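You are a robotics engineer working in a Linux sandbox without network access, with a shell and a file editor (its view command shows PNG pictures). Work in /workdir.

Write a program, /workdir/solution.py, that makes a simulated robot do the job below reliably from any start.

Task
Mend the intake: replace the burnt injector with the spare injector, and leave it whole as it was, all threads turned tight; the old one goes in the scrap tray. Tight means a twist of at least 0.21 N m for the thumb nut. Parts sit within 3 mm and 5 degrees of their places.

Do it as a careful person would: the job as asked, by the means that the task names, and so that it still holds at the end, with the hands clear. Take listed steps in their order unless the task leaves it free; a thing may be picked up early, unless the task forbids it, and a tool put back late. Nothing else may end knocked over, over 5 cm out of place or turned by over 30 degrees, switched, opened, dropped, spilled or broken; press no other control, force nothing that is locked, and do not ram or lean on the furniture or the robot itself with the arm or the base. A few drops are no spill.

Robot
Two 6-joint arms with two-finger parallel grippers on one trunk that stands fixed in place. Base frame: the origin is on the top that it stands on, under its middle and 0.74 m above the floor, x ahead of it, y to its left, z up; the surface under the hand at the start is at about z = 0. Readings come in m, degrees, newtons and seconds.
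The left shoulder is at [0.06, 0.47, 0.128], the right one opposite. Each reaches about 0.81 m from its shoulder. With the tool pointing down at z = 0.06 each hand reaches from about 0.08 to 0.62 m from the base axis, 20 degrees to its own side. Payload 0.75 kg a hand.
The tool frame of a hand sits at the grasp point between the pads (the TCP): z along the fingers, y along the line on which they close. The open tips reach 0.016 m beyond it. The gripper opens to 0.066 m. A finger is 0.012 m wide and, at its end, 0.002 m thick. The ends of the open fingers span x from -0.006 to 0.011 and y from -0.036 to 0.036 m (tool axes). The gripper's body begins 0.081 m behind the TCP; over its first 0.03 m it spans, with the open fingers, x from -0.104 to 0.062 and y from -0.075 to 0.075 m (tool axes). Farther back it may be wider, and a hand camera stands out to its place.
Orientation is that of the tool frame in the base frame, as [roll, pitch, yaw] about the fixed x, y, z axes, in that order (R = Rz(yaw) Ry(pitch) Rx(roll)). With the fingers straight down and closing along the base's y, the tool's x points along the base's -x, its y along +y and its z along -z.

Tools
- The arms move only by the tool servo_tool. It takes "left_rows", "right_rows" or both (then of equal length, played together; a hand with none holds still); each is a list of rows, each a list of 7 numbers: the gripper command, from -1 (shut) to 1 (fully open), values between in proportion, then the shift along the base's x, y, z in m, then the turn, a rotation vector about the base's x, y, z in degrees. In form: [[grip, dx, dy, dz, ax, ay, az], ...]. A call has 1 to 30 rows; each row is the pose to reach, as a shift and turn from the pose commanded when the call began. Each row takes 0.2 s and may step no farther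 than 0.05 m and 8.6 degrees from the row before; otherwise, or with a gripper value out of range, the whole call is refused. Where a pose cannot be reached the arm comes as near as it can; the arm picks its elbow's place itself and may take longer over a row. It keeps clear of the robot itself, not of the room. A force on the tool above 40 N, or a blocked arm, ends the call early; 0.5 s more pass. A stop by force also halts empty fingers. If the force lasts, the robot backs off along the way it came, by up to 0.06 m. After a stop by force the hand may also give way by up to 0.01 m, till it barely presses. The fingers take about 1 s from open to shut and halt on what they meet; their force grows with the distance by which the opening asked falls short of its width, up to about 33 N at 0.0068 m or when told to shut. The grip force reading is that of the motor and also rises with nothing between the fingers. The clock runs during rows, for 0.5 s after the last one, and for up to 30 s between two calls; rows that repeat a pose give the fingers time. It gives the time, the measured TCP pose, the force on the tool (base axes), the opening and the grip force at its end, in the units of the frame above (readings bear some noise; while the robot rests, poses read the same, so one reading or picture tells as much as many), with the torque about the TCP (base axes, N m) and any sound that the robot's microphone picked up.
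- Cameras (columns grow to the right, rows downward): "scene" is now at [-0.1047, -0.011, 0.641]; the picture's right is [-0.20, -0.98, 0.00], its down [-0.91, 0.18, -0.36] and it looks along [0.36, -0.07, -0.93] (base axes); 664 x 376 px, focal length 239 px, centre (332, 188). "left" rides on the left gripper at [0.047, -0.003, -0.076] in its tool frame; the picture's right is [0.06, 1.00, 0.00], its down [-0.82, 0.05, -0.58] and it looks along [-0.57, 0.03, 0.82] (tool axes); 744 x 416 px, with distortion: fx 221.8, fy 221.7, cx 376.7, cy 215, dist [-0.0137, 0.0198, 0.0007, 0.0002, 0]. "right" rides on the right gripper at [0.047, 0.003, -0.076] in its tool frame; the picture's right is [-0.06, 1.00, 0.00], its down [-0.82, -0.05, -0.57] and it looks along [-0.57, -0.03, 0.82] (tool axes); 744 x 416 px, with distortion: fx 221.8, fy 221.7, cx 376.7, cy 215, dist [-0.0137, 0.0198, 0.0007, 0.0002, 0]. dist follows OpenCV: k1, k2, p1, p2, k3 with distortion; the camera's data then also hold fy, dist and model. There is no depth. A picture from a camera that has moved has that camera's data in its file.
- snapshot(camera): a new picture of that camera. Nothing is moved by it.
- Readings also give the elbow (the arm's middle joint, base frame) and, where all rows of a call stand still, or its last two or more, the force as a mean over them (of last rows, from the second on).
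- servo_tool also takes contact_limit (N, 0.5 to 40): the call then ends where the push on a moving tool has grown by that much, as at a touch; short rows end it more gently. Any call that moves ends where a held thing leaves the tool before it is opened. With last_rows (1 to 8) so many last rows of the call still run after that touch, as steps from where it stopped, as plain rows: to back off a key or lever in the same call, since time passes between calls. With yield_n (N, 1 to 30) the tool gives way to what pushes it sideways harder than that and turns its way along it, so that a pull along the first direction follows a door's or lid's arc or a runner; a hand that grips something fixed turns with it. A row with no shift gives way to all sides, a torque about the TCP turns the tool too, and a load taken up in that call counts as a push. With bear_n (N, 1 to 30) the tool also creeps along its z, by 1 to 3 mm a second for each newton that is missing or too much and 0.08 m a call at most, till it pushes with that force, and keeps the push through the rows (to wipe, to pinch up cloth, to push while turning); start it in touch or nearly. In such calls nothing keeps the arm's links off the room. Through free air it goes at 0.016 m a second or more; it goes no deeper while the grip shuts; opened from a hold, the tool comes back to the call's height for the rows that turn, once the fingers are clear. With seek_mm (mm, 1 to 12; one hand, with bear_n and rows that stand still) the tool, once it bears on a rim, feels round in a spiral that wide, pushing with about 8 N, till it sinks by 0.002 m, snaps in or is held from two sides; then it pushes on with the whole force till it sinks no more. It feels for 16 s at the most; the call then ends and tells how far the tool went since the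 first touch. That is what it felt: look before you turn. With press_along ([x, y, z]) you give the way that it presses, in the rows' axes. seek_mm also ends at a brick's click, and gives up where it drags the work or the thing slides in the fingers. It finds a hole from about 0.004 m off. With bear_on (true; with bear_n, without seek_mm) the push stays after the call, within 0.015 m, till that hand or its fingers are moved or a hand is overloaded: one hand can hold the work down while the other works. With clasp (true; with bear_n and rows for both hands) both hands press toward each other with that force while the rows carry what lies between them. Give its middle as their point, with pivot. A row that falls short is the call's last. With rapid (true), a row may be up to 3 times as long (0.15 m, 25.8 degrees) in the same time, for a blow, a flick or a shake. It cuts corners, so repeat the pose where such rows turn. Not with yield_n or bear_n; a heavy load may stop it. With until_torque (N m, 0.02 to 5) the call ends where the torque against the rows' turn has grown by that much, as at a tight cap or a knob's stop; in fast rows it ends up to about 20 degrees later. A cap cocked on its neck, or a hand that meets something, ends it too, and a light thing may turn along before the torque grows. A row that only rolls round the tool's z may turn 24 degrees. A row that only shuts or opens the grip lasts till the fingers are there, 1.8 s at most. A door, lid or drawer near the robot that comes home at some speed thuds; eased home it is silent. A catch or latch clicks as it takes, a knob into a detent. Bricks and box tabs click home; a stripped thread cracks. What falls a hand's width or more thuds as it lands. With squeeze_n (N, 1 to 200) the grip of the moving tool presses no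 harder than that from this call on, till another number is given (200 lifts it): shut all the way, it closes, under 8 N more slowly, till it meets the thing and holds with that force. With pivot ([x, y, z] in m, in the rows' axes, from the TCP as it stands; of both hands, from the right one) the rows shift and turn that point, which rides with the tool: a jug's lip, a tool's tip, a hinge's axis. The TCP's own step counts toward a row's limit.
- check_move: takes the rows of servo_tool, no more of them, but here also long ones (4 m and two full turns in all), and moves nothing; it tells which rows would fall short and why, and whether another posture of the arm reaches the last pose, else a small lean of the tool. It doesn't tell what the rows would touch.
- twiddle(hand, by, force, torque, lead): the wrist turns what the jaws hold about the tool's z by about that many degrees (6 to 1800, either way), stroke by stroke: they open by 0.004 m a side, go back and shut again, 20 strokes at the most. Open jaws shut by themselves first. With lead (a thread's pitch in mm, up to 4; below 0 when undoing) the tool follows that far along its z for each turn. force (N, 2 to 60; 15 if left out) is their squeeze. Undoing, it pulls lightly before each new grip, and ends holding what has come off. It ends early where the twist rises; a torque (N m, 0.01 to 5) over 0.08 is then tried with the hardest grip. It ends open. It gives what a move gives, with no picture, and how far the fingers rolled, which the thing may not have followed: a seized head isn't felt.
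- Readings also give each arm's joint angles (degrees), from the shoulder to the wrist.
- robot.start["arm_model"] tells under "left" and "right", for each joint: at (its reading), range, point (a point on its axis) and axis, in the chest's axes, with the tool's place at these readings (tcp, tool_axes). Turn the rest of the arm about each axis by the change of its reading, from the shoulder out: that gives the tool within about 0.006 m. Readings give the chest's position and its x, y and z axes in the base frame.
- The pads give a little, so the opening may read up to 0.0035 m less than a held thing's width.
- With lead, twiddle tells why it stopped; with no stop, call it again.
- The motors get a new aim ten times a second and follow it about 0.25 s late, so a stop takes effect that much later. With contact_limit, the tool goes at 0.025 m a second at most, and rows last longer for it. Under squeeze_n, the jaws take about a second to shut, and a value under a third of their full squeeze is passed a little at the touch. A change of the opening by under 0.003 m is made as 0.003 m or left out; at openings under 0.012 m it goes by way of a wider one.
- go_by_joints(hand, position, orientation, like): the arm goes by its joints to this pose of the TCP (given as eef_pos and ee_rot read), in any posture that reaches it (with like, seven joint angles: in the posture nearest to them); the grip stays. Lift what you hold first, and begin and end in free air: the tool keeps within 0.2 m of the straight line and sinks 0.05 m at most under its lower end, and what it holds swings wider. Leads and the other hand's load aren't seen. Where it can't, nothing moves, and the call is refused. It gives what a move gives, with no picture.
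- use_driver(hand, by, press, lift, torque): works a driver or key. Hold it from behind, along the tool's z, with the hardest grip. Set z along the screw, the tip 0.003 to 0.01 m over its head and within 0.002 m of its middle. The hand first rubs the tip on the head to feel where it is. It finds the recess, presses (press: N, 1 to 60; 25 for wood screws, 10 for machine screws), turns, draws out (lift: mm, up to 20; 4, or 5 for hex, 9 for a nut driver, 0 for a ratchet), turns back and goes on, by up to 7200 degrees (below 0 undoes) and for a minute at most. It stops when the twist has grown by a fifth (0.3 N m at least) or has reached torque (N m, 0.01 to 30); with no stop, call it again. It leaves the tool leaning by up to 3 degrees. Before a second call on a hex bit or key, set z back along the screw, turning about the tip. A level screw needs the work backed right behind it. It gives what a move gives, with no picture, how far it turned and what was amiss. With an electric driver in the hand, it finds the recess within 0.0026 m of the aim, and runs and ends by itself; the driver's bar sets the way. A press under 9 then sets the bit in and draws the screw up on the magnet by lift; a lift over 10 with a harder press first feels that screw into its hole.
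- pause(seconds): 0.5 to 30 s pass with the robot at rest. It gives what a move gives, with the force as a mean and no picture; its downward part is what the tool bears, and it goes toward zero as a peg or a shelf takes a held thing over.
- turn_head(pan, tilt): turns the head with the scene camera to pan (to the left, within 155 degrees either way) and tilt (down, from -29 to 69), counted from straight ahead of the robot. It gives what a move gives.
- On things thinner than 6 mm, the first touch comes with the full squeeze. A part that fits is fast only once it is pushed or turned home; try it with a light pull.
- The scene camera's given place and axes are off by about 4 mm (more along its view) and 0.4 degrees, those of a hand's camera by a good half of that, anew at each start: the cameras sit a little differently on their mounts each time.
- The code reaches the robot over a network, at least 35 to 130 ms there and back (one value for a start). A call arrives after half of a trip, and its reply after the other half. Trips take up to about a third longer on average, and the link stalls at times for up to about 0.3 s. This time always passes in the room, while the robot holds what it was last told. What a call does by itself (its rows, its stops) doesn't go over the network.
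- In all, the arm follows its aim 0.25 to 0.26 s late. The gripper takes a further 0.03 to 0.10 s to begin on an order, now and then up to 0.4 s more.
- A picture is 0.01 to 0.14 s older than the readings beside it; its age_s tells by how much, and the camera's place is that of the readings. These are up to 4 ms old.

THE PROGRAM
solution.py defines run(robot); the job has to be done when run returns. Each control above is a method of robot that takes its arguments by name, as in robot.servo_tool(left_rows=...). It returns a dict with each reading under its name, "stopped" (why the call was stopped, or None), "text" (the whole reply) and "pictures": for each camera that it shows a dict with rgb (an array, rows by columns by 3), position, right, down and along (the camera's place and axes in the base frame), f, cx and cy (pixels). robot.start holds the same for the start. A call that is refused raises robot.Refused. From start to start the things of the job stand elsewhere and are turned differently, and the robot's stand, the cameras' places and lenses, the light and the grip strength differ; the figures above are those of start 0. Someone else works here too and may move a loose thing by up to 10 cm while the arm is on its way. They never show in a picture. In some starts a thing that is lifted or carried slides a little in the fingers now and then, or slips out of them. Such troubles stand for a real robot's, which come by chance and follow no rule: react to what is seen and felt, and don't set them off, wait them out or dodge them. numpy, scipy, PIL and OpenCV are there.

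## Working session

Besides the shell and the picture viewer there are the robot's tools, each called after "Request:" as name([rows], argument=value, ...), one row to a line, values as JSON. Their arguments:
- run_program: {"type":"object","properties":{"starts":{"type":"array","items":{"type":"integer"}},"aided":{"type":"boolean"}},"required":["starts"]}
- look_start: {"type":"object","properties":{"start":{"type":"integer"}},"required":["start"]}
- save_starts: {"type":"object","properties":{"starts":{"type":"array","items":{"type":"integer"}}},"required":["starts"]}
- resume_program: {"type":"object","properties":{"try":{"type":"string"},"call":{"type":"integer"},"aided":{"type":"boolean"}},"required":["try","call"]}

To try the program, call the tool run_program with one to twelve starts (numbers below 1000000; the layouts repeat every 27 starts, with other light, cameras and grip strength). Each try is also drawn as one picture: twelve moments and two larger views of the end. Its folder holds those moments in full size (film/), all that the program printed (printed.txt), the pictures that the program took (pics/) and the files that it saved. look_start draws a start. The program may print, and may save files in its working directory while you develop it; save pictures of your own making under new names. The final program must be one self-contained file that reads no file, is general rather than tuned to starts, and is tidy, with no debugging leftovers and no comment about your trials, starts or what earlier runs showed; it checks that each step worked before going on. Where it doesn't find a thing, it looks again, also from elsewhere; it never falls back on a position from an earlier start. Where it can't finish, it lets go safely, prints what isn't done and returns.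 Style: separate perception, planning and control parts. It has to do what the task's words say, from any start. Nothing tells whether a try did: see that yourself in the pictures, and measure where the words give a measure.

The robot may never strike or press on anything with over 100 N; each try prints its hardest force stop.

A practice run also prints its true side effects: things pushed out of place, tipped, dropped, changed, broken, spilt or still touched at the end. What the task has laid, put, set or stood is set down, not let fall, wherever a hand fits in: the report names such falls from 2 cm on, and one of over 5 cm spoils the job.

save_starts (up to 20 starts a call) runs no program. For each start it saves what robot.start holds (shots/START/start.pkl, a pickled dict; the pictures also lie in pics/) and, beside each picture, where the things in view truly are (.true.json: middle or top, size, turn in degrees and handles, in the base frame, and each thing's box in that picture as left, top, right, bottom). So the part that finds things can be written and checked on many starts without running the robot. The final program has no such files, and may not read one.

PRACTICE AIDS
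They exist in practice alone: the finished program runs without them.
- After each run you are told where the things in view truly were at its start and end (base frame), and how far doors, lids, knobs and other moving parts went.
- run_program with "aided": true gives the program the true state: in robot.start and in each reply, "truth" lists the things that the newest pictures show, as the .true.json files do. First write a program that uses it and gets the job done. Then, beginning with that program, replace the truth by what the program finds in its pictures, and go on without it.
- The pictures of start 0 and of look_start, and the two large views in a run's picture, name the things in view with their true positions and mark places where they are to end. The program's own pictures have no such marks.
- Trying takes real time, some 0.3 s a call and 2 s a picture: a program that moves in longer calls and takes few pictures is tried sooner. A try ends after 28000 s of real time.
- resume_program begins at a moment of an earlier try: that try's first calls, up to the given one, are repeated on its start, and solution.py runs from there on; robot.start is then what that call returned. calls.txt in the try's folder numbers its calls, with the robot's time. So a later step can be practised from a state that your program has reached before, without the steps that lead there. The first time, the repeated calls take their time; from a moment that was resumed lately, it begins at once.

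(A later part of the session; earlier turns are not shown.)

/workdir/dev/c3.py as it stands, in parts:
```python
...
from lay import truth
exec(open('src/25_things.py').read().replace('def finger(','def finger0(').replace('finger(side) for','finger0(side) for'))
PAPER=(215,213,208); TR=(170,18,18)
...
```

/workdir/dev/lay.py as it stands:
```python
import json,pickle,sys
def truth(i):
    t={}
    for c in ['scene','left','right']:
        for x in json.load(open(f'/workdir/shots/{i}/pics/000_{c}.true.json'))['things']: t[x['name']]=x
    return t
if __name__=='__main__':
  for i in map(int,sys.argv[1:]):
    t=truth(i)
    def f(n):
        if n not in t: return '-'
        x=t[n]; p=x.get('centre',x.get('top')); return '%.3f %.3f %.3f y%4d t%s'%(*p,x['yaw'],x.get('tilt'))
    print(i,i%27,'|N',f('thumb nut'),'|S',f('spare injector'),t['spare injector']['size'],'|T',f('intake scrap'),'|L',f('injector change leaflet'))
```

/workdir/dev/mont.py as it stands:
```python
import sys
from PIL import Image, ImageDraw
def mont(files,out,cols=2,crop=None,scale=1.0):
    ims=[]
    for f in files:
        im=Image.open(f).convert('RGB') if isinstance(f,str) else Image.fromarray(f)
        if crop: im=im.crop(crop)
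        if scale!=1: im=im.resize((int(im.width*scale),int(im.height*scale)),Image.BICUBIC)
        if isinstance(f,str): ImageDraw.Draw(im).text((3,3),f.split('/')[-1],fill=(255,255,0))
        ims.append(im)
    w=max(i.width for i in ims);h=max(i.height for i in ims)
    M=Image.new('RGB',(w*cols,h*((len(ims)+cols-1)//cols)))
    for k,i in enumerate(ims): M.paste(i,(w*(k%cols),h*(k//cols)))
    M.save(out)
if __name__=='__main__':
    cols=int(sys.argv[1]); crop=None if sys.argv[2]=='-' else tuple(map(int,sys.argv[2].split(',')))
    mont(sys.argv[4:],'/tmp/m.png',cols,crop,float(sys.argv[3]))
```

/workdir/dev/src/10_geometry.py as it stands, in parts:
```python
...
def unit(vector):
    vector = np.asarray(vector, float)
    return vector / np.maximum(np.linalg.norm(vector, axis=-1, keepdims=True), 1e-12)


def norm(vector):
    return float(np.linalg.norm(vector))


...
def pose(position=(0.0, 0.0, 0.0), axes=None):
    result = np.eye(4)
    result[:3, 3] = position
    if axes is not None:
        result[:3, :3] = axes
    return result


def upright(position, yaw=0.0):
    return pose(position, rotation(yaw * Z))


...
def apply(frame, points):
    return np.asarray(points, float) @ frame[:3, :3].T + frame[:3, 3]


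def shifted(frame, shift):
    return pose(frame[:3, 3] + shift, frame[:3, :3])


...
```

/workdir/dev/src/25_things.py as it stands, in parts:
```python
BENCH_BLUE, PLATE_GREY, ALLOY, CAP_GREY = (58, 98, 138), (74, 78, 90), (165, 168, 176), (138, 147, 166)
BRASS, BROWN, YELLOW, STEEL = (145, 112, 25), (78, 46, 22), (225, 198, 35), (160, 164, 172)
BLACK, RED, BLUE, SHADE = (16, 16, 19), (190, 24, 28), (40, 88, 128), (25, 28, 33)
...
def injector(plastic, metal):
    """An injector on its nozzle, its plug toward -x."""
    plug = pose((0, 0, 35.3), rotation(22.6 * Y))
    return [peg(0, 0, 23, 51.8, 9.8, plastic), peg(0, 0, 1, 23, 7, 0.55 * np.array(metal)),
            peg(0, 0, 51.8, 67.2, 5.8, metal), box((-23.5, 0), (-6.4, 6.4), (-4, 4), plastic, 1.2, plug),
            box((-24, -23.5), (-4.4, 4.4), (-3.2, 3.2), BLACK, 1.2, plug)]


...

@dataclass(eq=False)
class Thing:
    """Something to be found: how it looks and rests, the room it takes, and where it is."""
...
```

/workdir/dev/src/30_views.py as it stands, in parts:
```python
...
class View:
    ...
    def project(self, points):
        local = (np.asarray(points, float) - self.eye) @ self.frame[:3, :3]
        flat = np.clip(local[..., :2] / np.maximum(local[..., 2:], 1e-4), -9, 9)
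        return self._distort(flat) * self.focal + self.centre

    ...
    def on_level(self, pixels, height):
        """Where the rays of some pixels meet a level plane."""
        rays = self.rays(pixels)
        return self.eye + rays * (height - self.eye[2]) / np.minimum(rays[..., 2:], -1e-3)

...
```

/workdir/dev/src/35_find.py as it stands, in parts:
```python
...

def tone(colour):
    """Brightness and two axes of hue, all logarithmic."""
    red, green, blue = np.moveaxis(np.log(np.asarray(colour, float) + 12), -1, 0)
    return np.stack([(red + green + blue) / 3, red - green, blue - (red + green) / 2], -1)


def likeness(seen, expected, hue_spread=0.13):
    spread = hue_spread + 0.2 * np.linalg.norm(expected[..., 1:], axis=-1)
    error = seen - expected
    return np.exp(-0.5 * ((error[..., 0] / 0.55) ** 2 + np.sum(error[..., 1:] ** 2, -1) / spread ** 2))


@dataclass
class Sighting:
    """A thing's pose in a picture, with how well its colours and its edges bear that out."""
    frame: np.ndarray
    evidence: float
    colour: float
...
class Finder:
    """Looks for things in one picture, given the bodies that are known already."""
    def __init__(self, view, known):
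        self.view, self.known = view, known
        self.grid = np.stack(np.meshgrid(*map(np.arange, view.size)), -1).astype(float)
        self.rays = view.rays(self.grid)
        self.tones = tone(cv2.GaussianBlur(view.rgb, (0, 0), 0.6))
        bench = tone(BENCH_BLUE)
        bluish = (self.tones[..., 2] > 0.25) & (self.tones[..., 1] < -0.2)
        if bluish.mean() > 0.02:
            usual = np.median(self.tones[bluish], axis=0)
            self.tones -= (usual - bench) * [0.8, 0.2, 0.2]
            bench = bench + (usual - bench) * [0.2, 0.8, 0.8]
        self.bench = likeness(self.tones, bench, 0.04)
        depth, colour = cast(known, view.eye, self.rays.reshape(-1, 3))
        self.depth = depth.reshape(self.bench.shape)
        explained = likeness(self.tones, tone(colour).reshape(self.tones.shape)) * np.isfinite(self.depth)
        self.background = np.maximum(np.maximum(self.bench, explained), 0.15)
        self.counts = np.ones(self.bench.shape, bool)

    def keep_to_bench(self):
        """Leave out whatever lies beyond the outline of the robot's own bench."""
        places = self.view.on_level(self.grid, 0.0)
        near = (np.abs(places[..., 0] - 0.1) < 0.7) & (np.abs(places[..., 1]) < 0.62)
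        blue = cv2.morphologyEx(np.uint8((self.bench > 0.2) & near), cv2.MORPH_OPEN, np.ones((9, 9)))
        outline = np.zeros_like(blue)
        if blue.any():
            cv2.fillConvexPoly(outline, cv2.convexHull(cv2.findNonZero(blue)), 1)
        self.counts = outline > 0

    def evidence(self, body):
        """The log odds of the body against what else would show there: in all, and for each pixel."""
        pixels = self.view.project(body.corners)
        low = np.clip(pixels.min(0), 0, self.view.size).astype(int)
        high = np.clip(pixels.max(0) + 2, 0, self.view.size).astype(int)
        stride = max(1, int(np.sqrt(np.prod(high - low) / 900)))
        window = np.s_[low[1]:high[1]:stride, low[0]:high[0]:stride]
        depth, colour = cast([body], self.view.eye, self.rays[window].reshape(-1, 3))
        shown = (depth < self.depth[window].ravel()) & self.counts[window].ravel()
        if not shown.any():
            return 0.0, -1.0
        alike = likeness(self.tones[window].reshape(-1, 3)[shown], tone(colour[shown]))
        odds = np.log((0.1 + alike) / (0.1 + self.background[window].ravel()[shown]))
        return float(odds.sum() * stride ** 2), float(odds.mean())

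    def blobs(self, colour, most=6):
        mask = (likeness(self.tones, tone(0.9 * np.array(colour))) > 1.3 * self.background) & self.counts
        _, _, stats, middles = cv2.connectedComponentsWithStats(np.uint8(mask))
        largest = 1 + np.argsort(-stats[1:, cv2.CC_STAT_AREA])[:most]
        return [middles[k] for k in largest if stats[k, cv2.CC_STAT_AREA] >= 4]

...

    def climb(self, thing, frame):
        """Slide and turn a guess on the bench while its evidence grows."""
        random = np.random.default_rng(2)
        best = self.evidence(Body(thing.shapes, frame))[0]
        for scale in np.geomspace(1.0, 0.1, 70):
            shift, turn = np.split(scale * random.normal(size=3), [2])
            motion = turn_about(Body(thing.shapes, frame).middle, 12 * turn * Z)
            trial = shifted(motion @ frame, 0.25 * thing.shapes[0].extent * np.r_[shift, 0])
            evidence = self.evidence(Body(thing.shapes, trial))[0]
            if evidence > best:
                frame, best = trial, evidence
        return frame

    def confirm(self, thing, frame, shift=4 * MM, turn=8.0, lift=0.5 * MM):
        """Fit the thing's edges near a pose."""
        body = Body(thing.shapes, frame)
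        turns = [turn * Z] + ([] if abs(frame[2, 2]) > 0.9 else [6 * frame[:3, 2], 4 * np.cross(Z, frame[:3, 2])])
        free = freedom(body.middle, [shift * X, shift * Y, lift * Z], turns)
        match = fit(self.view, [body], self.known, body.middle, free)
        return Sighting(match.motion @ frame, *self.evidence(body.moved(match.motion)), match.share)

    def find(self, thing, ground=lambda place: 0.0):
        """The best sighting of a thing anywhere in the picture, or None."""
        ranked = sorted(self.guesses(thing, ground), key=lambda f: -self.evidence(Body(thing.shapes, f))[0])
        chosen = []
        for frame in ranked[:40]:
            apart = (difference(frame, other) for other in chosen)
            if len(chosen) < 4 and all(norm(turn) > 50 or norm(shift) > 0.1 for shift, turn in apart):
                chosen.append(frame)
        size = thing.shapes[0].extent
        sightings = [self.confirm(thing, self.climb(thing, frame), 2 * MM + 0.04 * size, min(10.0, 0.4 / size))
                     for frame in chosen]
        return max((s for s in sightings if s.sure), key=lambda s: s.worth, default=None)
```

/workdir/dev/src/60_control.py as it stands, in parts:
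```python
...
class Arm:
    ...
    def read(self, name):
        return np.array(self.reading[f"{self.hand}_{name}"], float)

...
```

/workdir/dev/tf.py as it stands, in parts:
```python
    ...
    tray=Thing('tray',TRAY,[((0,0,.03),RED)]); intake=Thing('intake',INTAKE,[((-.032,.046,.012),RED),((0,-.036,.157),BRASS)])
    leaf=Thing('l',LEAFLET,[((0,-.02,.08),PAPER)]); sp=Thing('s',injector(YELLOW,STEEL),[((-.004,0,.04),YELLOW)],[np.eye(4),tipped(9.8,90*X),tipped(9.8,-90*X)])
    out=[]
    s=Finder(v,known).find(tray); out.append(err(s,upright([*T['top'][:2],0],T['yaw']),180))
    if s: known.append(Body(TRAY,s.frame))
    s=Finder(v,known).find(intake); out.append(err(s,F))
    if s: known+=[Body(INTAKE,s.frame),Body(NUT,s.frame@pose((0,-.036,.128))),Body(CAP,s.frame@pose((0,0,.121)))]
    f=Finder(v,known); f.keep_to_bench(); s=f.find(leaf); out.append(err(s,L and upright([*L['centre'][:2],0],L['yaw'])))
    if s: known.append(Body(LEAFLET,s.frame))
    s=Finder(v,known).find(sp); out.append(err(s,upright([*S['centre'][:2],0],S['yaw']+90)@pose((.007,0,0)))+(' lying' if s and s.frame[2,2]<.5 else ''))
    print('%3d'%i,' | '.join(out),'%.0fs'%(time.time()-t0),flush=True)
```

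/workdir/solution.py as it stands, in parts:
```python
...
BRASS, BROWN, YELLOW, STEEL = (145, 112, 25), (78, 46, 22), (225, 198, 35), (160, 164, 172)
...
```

```bash
cd /workdir/dev; cat > z3.py <<'E'
import pickle,cv2,numpy as np,sys,json
from mont import mont
ims=[]
for i in map(int,sys.argv[1:]):
    s=pickle.load(open(f'/workdir/shots/{i}/start.pkl','rb')); im=s['pictures']['scene']['rgb']
    b=[x['box'] for x in json.load(open(f'/workdir/shots/{i}/pics/000_scene.true.json'))['things'] if 'spare' in x['name']]
    if not b: continue
    b=b[0]; x,y=(b[0]+b[2])//2,(b[1]+b[3])//2
    c=cv2.resize(im[y-20:y+20,x-20:x+20],None,fx=4,fy=4,interpolation=cv2.INTER_NEAREST); cv2.putText(c,str(i),(3,14),0,.5,(255,255,0),1); ims.append(c)
mont(ims,'/tmp/m.png',10)
E
python3 z3.py 0 1 2 3 6 7 9 10 11 13 14 15 16 17 18 20 22 23 25 26 30 33 37 40 50 51 77 104 5 8
```

```text
(no output)
```

View /tmp/m.png

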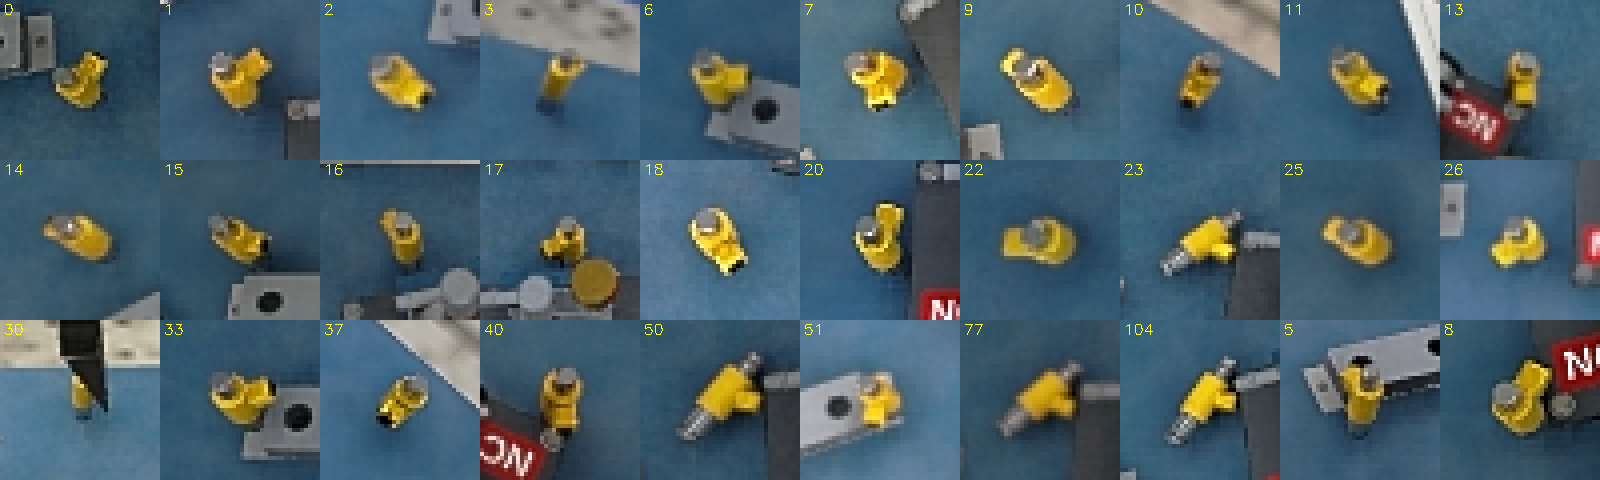

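```bash
cd /workdir/dev; python3 - <<'E'
s=open('src/35_find.py').read()
a=s.index("def tone("); b=s.index("@dataclass\nclass Sighting")
s=s[:a]+'''def tone(colour):
    """The logarithm of brightness, and two axes of hue."""
    red, green, blue = np.moveaxis(np.asarray(colour, float), -1, 0)
    light = (red + green + blue) / 3 + 12
    return np.stack([np.log(light), (red - green) / light, (blue - (red + green) / 2) / light], -1)


def likeness(seen, expected, spread=0.11):
    """1 where two tones agree; a hue may be paler or deeper more easily than it may be another."""
    error, depth = seen - expected, np.linalg.norm(expected[..., 1:], axis=-1)
    along = np.sum(error[..., 1:] * unit(expected[..., 1:]), -1)
    across = np.sum(error[..., 1:] ** 2, -1) - along ** 2
    return np.exp(-0.5 * ((error[..., 0] / 0.55) ** 2 + (along / (spread + 0.3 * depth)) ** 2
                          + across / (spread + 0.14 * depth) ** 2))


'''+s[b:]
s=s.replace('''        alike = likeness(self.tones[window].reshape(-1, 3)[shown], tone(colour[shown]))
        odds = np.log((0.1 + alike) / (0.1 + self.background[window].ravel()[shown]))
        return float(odds.sum() * stride ** 2), float(odds.mean())''','''        expected = tone(colour[shown])
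        alike = likeness(self.tones[window].reshape(-1, 3)[shown], expected)
        odds = np.log((0.15 + alike) / (0.15 + self.background[window].ravel()[shown]))
        weights = 0.3 + np.minimum(np.linalg.norm(expected[:, 1:], axis=1), 1.0)
        return float(odds @ weights * stride ** 2), float(odds @ weights / weights.sum())''')
s=s.replace("self.bench = likeness(self.tones, bench, 0.04)","self.bench = likeness(self.tones, bench, 0.02)")
open('src/35_find.py','w').write(s)
s=open('src/25_things.py').read()
s=s.replace("0.55 * np.array(metal)","0.6 * np.array(metal)").replace("STEEL = (145, 112, 25), (78, 46, 22), (225, 198, 35), (160, 164, 172)","STEEL = (150, 114, 25), (78, 46, 22), (220, 184, 35), (160, 164, 172)")
open('src/25_things.py','w').write(s)
E
sed -i 's/injector(YELLOW,STEEL)/injector(YELLOW,(140,140,140))/' tf.py
cat > tfa.sh <<'E'
export OMP_NUM_THREADS=1 OPENBLAS_NUM_THREADS=1; (python3 tf.py $(seq 0 17) > /tmp/a.txt 2>&1 &  python3 tf.py $(seq 18 27) 30 32 33 37 40 50 51 77 104 > /tmp/b.txt 2>&1; wait); cat /tmp/a.txt /tmp/b.txt
E
sh tfa.sh | cut -c1-5,28-200
```

```text
  0   |   2.5  -0.2 c0.70 s0.67 |   4.1  -0.3 c0.95 s0.86 | NONE 7s
  1   |   0.9  -0.1 c0.82 s0.70 |   2.4  -0.3 c0.86 s0.70 | NONE 8s
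  2   |   6.7  -0.1 c0.76 s0.62 |   7.6  -0.3 c0.93 s0.89 | NONE 7s
  3   |   8.6  -0.0 c0.65 s0.56 |   8.8  -0.0 c0.65 s0.82 |  17.0  20.3 c0.59 s0.51 !! 5s
  4   |   2.8  -0.2 c0.84 s0.68 |   4.3  -0.4 c0.95 s0.90 |   2.3  -1.4 c0.88 s0.76 6s
  5   |   5.5  -0.0 c0.69 s0.67 |   4.9  -0.2 c0.61 s0.89 | NONE 6s
  6   |   3.5  -0.3 c0.70 s0.56 |   4.9  -0.6 c0.87 s0.78 | NONE 7s
  7   |   1.1   0.1 c0.68 s0.71 |   2.2  -0.1 c0.94 s0.89 |   0.6  -1.3 c0.81 s0.78 6s
  8   |  10.1  -0.2 c0.74 s0.66 |  10.8   0.0 c0.98 s0.76 |  10.0  -0.1 c0.97 s0.83 8s
  9   |   8.1   0.1 c0.78 s0.69 |   8.9  -0.4 c0.96 s0.94 |   8.4 170.1 c0.68 s0.64 !! 8s
 10   |   6.8   0.9 c0.62 s0.62 | ? [-198.1   78.8] 88 c1.03 s0.60 | NONE 7s
 11   |   0.9  -0.4 c0.73 s0.63 |   1.9  -0.6 c0.95 s0.91 | NONE 8s
 12   |   2.8  -0.3 c0.60 s0.61 |   3.4   0.0 c0.74 s0.61 |   3.3  -0.7 c0.84 s0.72 6s
 13   |   5.7   0.1 c0.63 s0.67 | ? [-272.8  154.4] 85 c1.03 s0.75 | NONE 5s
 14   |   8.1   0.0 c0.75 s0.66 |   9.1   0.2 c1.06 s0.72 | NONE 6s
 15   |   4.0   0.2 c0.74 s0.69 |   3.2   0.7 c0.92 s0.87 | NONE 7s
 16   |   3.0  -0.4 c0.76 s0.66 | ? [405.3  28.5] -106 c1.00 s0.90 | NONE 6s
 17   |   0.8   0.2 c0.74 s0.69 |   2.9   0.0 c0.82 s0.76 | NONE 6s
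 18   |   9.1  -0.2 c0.81 s0.71 |  10.4   0.1 c0.96 s0.91 | 784.3 -159.6 c0.75 s0.33 !! lying 7s
 19   |   1.5   0.0 c0.71 s0.64 |   1.3  -0.3 c0.92 s0.87 |   2.2  -2.7 c0.79 s0.63 7s
 20   |   7.2  -0.1 c0.79 s0.66 |   7.0  -0.3 c0.76 s0.77 | NONE 7s
 21   |   1.3  -0.0 c0.79 s0.65 |   2.3  -0.3 c0.93 s0.89 |   1.1   2.3 c0.93 s0.78 7s
 22   |   8.6  -0.1 c0.71 s0.63 |   8.5  -0.3 c0.91 s0.70 | NONE 7s
 23   |   9.0  -0.2 c0.74 s0.65 | ? [381.2 -16.6] -109 c1.00 s0.94 |  30.9 -89.1 c1.00 s0.69 !! lying 6s
 24   |   3.0  -0.3 c0.71 s0.60 | ? [432.1   0. ] -81 c1.00 s0.63 |   4.6   5.5 c0.88 s0.68 6s
 25   |  10.4  -0.2 c0.72 s0.64 |  10.4  -0.2 c1.00 s0.86 | NONE 5s
 26   |   3.9  -0.1 c0.76 s0.62 |   3.3   1.0 c0.90 s0.85 | NONE 6s
 27   |   2.6  -0.2 c0.77 s0.69 |   3.2  -0.4 c0.97 s0.92 |   3.5  -1.0 c0.89 s0.78 7s
 30   |   4.0   0.1 c0.70 s0.68 | NONE | NONE 5s
 32   |   5.2   0.0 c0.67 s0.57 |   6.3  -0.1 c0.52 s0.89 |   5.7   4.9 c0.85 s0.69 6s
 33   |   3.1  -0.2 c0.79 s0.61 |   3.2  -0.2 c0.99 s0.87 | NONE 6s
 37   |   1.8   0.3 c0.69 s0.67 | ? [-203.    74.7] 87 c0.92 s0.78 | NONE 7s
 40   |   7.3   0.2 c0.65 s0.62 | NONE | NONE 7s
 50   |   4.0  -0.3 c0.72 s0.64 | ? [375.1 -15.7] -110 c1.01 s0.75 |  31.6 -92.4 c1.06 s0.63 !! lying 7s
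 51   |   2.8  -0.2 c0.70 s0.62 | ? [429.3   1.4] -79 c1.01 s0.72 | NONE 7s
 77   |   3.9  -0.2 c0.70 s0.54 | ? [379.3 -23.5] -109 c1.02 s0.67 |  28.8 -89.6 c1.07 s0.68 !! lying 5s
104   |   4.9  -0.3 c0.79 s0.73 | ? [377.6 -19.2] -109 c0.98 s0.97 | NONE 5s
```

```bash
cd /workdir/dev; python3 - <<'E'
s=open('src/35_find.py').read()
a=s.index("    def keep_to_bench"); b=s.index("    def evidence")
s=s[:a]+'''    def bench_places(self):
        """Points of the robot's own bench that show bare."""
        places = self.view.on_level(self.grid, 0.0)
        near = (np.abs(places[..., 0] - 0.1) < 0.7) & (np.abs(places[..., 1]) < 0.62)
        blue = cv2.morphologyEx(np.uint8((self.bench > 0.2) & near), cv2.MORPH_OPEN, np.ones((9, 9)))
        return places[::2, ::2][blue[::2, ::2] > 0]

    def keep_to(self, region):
        """Leave out the pixels whose rays end beyond a region of the bench."""
        self.counts = region.depth(self.view.on_level(self.grid, 0.0)) > 0

'''+s[b:]
a=s.index("    def blobs"); b=s.index("    def climb")
s=s[:a]+'''    def blobs(self, colour):
        """The middles of the unexplained patches of a colour, the largest first."""
        mask = (likeness(self.tones, tone(0.9 * np.array(colour))) > 1.3 * self.background) & self.counts
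        _, _, stats, middles = cv2.connectedComponentsWithStats(np.uint8(mask))
        largest = 1 + np.argsort(-stats[1:, cv2.CC_STAT_AREA])
        return middles[largest[stats[largest, cv2.CC_STAT_AREA] >= 4]]

    def guesses(self, thing, region, ground):
        """Poses that put a telltale of the thing on a blob of its colour."""
        for (point, colour), rest in itertools.product(thing.telltales, thing.rests):
            height, blobs = apply(rest, point)[2], self.blobs(colour)
            for blob in blobs[region.depth(self.view.on_level(blobs, height)) > 0][:7]:
                place = self.view.on_level(blob, height + ground(self.view.on_level(blob, height)))
                for yaw in range(0, 360, 20):
                    turned = upright((0, 0, 0), yaw) @ rest
                    yield shifted(turned, place - apply(turned, point))

'''+s[b:]
s=s.replace("def find(self, thing, ground=lambda place: 0.0):","def find(self, thing, region, ground):").replace("self.guesses(thing, ground)","self.guesses(thing, region, ground)")
s=s.replace("ranked[:40]","ranked").replace("len(chosen) < 4 and all(norm(turn) > 50 or norm(shift) > 0.1","len(chosen) < 5 and all(norm(turn) > 50 or norm(shift) > 0.1")
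s=s.replace('''@dataclass
class Sighting:''','''class Region:
    """The convex outline of some points on the bench."""

    def __init__(self, points):
        self.sides = ConvexHull(np.asarray(points)[:, :2]).equations

    def depth(self, points):
        """How far inside the outline points lie."""
        return -(np.asarray(points)[..., :2] @ self.sides[:, :2].T + self.sides[:, 2]).max(-1)


@dataclass
class Sighting:''')
open('src/35_find.py','w').write(s)
s=open('tf.py').read()
s=s.replace("out=[]","out=[]; R=Region(Finder(v,known).bench_places()); G=lambda p:0.").replace("find(tray)","find(tray,R,G)").replace("find(intake)","find(intake,R,G)").replace("f.keep_to_bench(); s=f.find(leaf)","f.keep_to(R); s=f.find(leaf,R,G)").replace("find(sp)","find(sp,R,G)")
s=s.replace("[((0,-.02,.08),PAPER)]","[((x,y,z),PAPER) for x in (-.1,0,.1) for y,z in ((-.05,.08),(.03,0))]")
open('tf.py','w').write(s)
E
sh tfa.sh | cut -c1-5,28-200
```

```text
  0   |   2.5  -0.2 c0.70 s0.67 |   4.1  -0.5 c0.95 s0.87 |   1.4  -4.5 c0.88 s0.83 7s
  1   |   0.9  -0.1 c0.82 s0.70 |   2.4  -0.1 c0.86 s0.70 |   1.6  -1.2 c0.88 s0.76 10s
  2   |   6.7  -0.1 c0.76 s0.62 |   7.6  -0.1 c0.93 s0.88 |   6.2  -5.0 c0.81 s0.66 7s
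  3   |   8.7  -0.1 c0.65 s0.56 |   8.7  -0.1 c0.65 s0.81 |  17.0  20.3 c0.59 s0.51 !! 7s
  4   |   2.8  -0.2 c0.84 s0.68 |   4.3  -0.5 c0.95 s0.90 |   2.3  -1.4 c0.88 s0.76 9s
  5   |   5.5  -0.0 c0.69 s0.67 |   4.9  -0.2 c0.61 s0.89 |   6.6   7.8 c0.81 s0.75 8s
  6   |   3.5  -0.3 c0.70 s0.56 |   5.0  -0.4 c0.87 s0.77 |   0.3  -3.9 c0.85 s0.69 8s
  7   |   1.1   0.1 c0.68 s0.71 |   2.2  -0.0 c0.97 s0.88 |   0.6  -1.3 c0.81 s0.78 7s
  8   |  10.1  -0.2 c0.74 s0.66 |  10.8  -0.0 c0.98 s0.75 |  10.0  -0.1 c0.97 s0.83 8s
  9   |   8.1   0.1 c0.78 s0.69 |   8.9  -0.4 c0.97 s0.94 |   8.5   1.8 c0.72 s0.76 7s
 10   |   6.8   0.9 c0.62 s0.62 | ? [-198.5   78.1] 87 c1.03 s0.59 |   9.3  -6.6 c0.58 s0.68 8s
 11   |   0.9  -0.4 c0.73 s0.63 |   2.0  -0.6 c0.95 s0.91 |   2.0  -3.9 c0.74 s0.75 10s
 12   |   2.8  -0.3 c0.60 s0.61 |   3.3  -0.0 c0.74 s0.60 |   3.3  -0.7 c0.84 s0.72 8s
 13   |   5.7   0.1 c0.63 s0.67 | ? [-273.5  153.9] 85 c1.03 s0.77 |   6.2  -0.2 c0.65 s0.78 7s
 14   |   8.1   0.0 c0.75 s0.66 |   8.9   0.4 c1.06 s0.72 | 477.4 119.3 c0.66 s0.34 !! 7s
 15   |   4.0   0.2 c0.74 s0.69 |   3.2   0.8 c0.92 s0.87 |   5.4   3.5 c0.74 s0.66 7s
 16   |   3.0  -0.4 c0.76 s0.66 | ? [405.2  28.5] -105 c1.00 s0.90 |   1.8   3.8 c0.65 s0.80 8s
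 17   |   0.8   0.2 c0.74 s0.69 |   2.9   0.0 c0.83 s0.76 |   1.0  -8.9 c0.60 s0.74 9s
 18   |   9.1  -0.2 c0.81 s0.71 |  10.4   0.1 c0.96 s0.91 |   9.0  -0.4 c0.77 s0.81 9s
 19   |   1.5   0.0 c0.71 s0.64 |   1.3  -0.0 c0.92 s0.88 |   2.2  -2.7 c0.79 s0.63 7s
 20   |   7.2  -0.1 c0.79 s0.66 |   6.9  -0.5 c0.76 s0.78 |   6.9  -3.5 c0.89 s0.79 9s
 21   |   1.3  -0.0 c0.79 s0.65 |   2.2   0.3 c0.93 s0.87 |   1.1   2.3 c0.93 s0.78 7s
 22   |   8.6  -0.1 c0.71 s0.63 |   8.3  -0.7 c0.90 s0.71 |   8.1   2.4 c0.80 s0.75 8s
 23   |   9.0  -0.2 c0.74 s0.65 | ? [381.2 -16.6] -109 c1.00 s0.94 |  30.9 -89.1 c1.00 s0.69 !! lying 7s
 24   |   3.0  -0.3 c0.71 s0.60 | ? [431.4  -0.4] -80 c1.00 s0.71 |   4.6   5.5 c0.88 s0.68 8s
 25   |  10.4  -0.2 c0.72 s0.64 |  10.5  -0.3 c1.00 s0.87 |  10.0   6.7 c0.72 s0.73 10s
 26   |   3.9  -0.1 c0.76 s0.62 |   3.3   0.8 c0.91 s0.84 |   3.3  -5.1 c0.79 s0.76 9s
 27   |   2.6  -0.2 c0.77 s0.69 |   3.4  -0.2 c0.97 s0.93 |   3.5  -1.0 c0.89 s0.78 9s
 30   |   4.0   0.1 c0.70 s0.68 |   3.9   0.3 c0.61 s0.61 |   5.8 -163.7 c0.23 s0.46 !! 7s
 32   |   5.2   0.0 c0.67 s0.57 |   6.2  -0.1 c0.52 s0.89 |   5.7   4.9 c0.85 s0.69 8s
 33   |   3.1  -0.2 c0.79 s0.61 |   3.2  -0.3 c1.00 s0.88 |   2.1   8.5 c0.87 s0.69 8s
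 37   |   1.8   0.3 c0.69 s0.67 | ? [-203.1   74.7] 87 c0.92 s0.78 |   1.6  -2.6 c0.62 s0.76 8s
 40   |   7.3   0.2 c0.65 s0.62 | NONE |   7.0  -3.1 c0.73 s0.80 8s
 50   |   4.0  -0.3 c0.72 s0.64 | ? [374.5 -15.6] -109 c1.00 s0.79 |  31.6 -92.4 c1.06 s0.63 !! lying 8s
 51   |   2.8  -0.2 c0.70 s0.62 | ? [429.3   1.4] -79 c1.01 s0.72 |   3.2  -1.2 c0.76 s0.66 7s
 77   |   3.9  -0.2 c0.70 s0.54 | ? [379.3 -23.5] -108 c1.02 s0.67 |  28.8 -89.6 c1.07 s0.68 !! lying 9s
104   |   4.9  -0.3 c0.79 s0.73 | ? [377.6 -19.3] -109 c0.98 s0.97 |  30.3 -91.9 c1.01 s0.66 !! lying 8s
```

```bash
cd /workdir/dev; cat > /tmp/d.py <<'E'
import sys; sys.argv=['x','14']; sys.path.insert(0,'/workdir/dev')
exec(open('/workdir/dev/tf.py').read())
f=Finder(v,known); print(f.blobs(YELLOW)[:14], R.depth(v.on_level(f.blobs(YELLOW),.04))[:14]*1000)
print(s.frame[:3,3],v.project(s.frame[:3,3]),s)
print(f.confirm(sp,upright([*S['centre'][:2],0],S['yaw']+90)@pose((.007,0,0))))
E
python3 /tmp/d.py
```

```text
 14   8.0   0.4 c1.14 s0.77 |   8.1   0.0 c0.75 s0.66 |   8.9   0.4 c1.06 s0.72 | 477.4 119.3 c0.66 s0.34 !! 7s
[[635.8  35.9]
 [ 70.2  21.8]
 [  8.5 266.1]
 [212.6 214.3]
 [360.  127.1]
 [274.  144.1]
 [451.5  66.2]
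 [310.5 131.1]
 [306.1 141.6]
 [289.4  95.6]
 [305.9  69.8]
 [352.7 134.7]
 [579.   53.2]
 [264.  160.5]] [-767.1 -389.4   17.2  283.9  299.4  398.5  -96.5  386.6  360.9  324.1  251.9  315.3 -518.1  363.2]
[ 0.3  0.6 -0. ] [ 25.  265.8] Sighting(frame=array([[ 0.9,  0.3,  0. ,  0.3],
       [-0.3,  0.9,  0. ,  0.6],
       [ 0. ,  0. ,  1. , -0. ],
       [ 0. ,  0. ,  0. ,  1. ]]), evidence=175.56330676995807, colour=0.6618293578352828, share=0.34077709826755803)
Sighting(frame=array([[-0.7,  0.7,  0. ,  0.2],
       [-0.7, -0.7,  0. ,  0.1],
       [ 0. ,  0. ,  1. ,  0. ],
       [ 0. ,  0. ,  0. ,  1. ]]), evidence=78.02212943564166, colour=0.663988924132845, share=0.7465295398283197)
```

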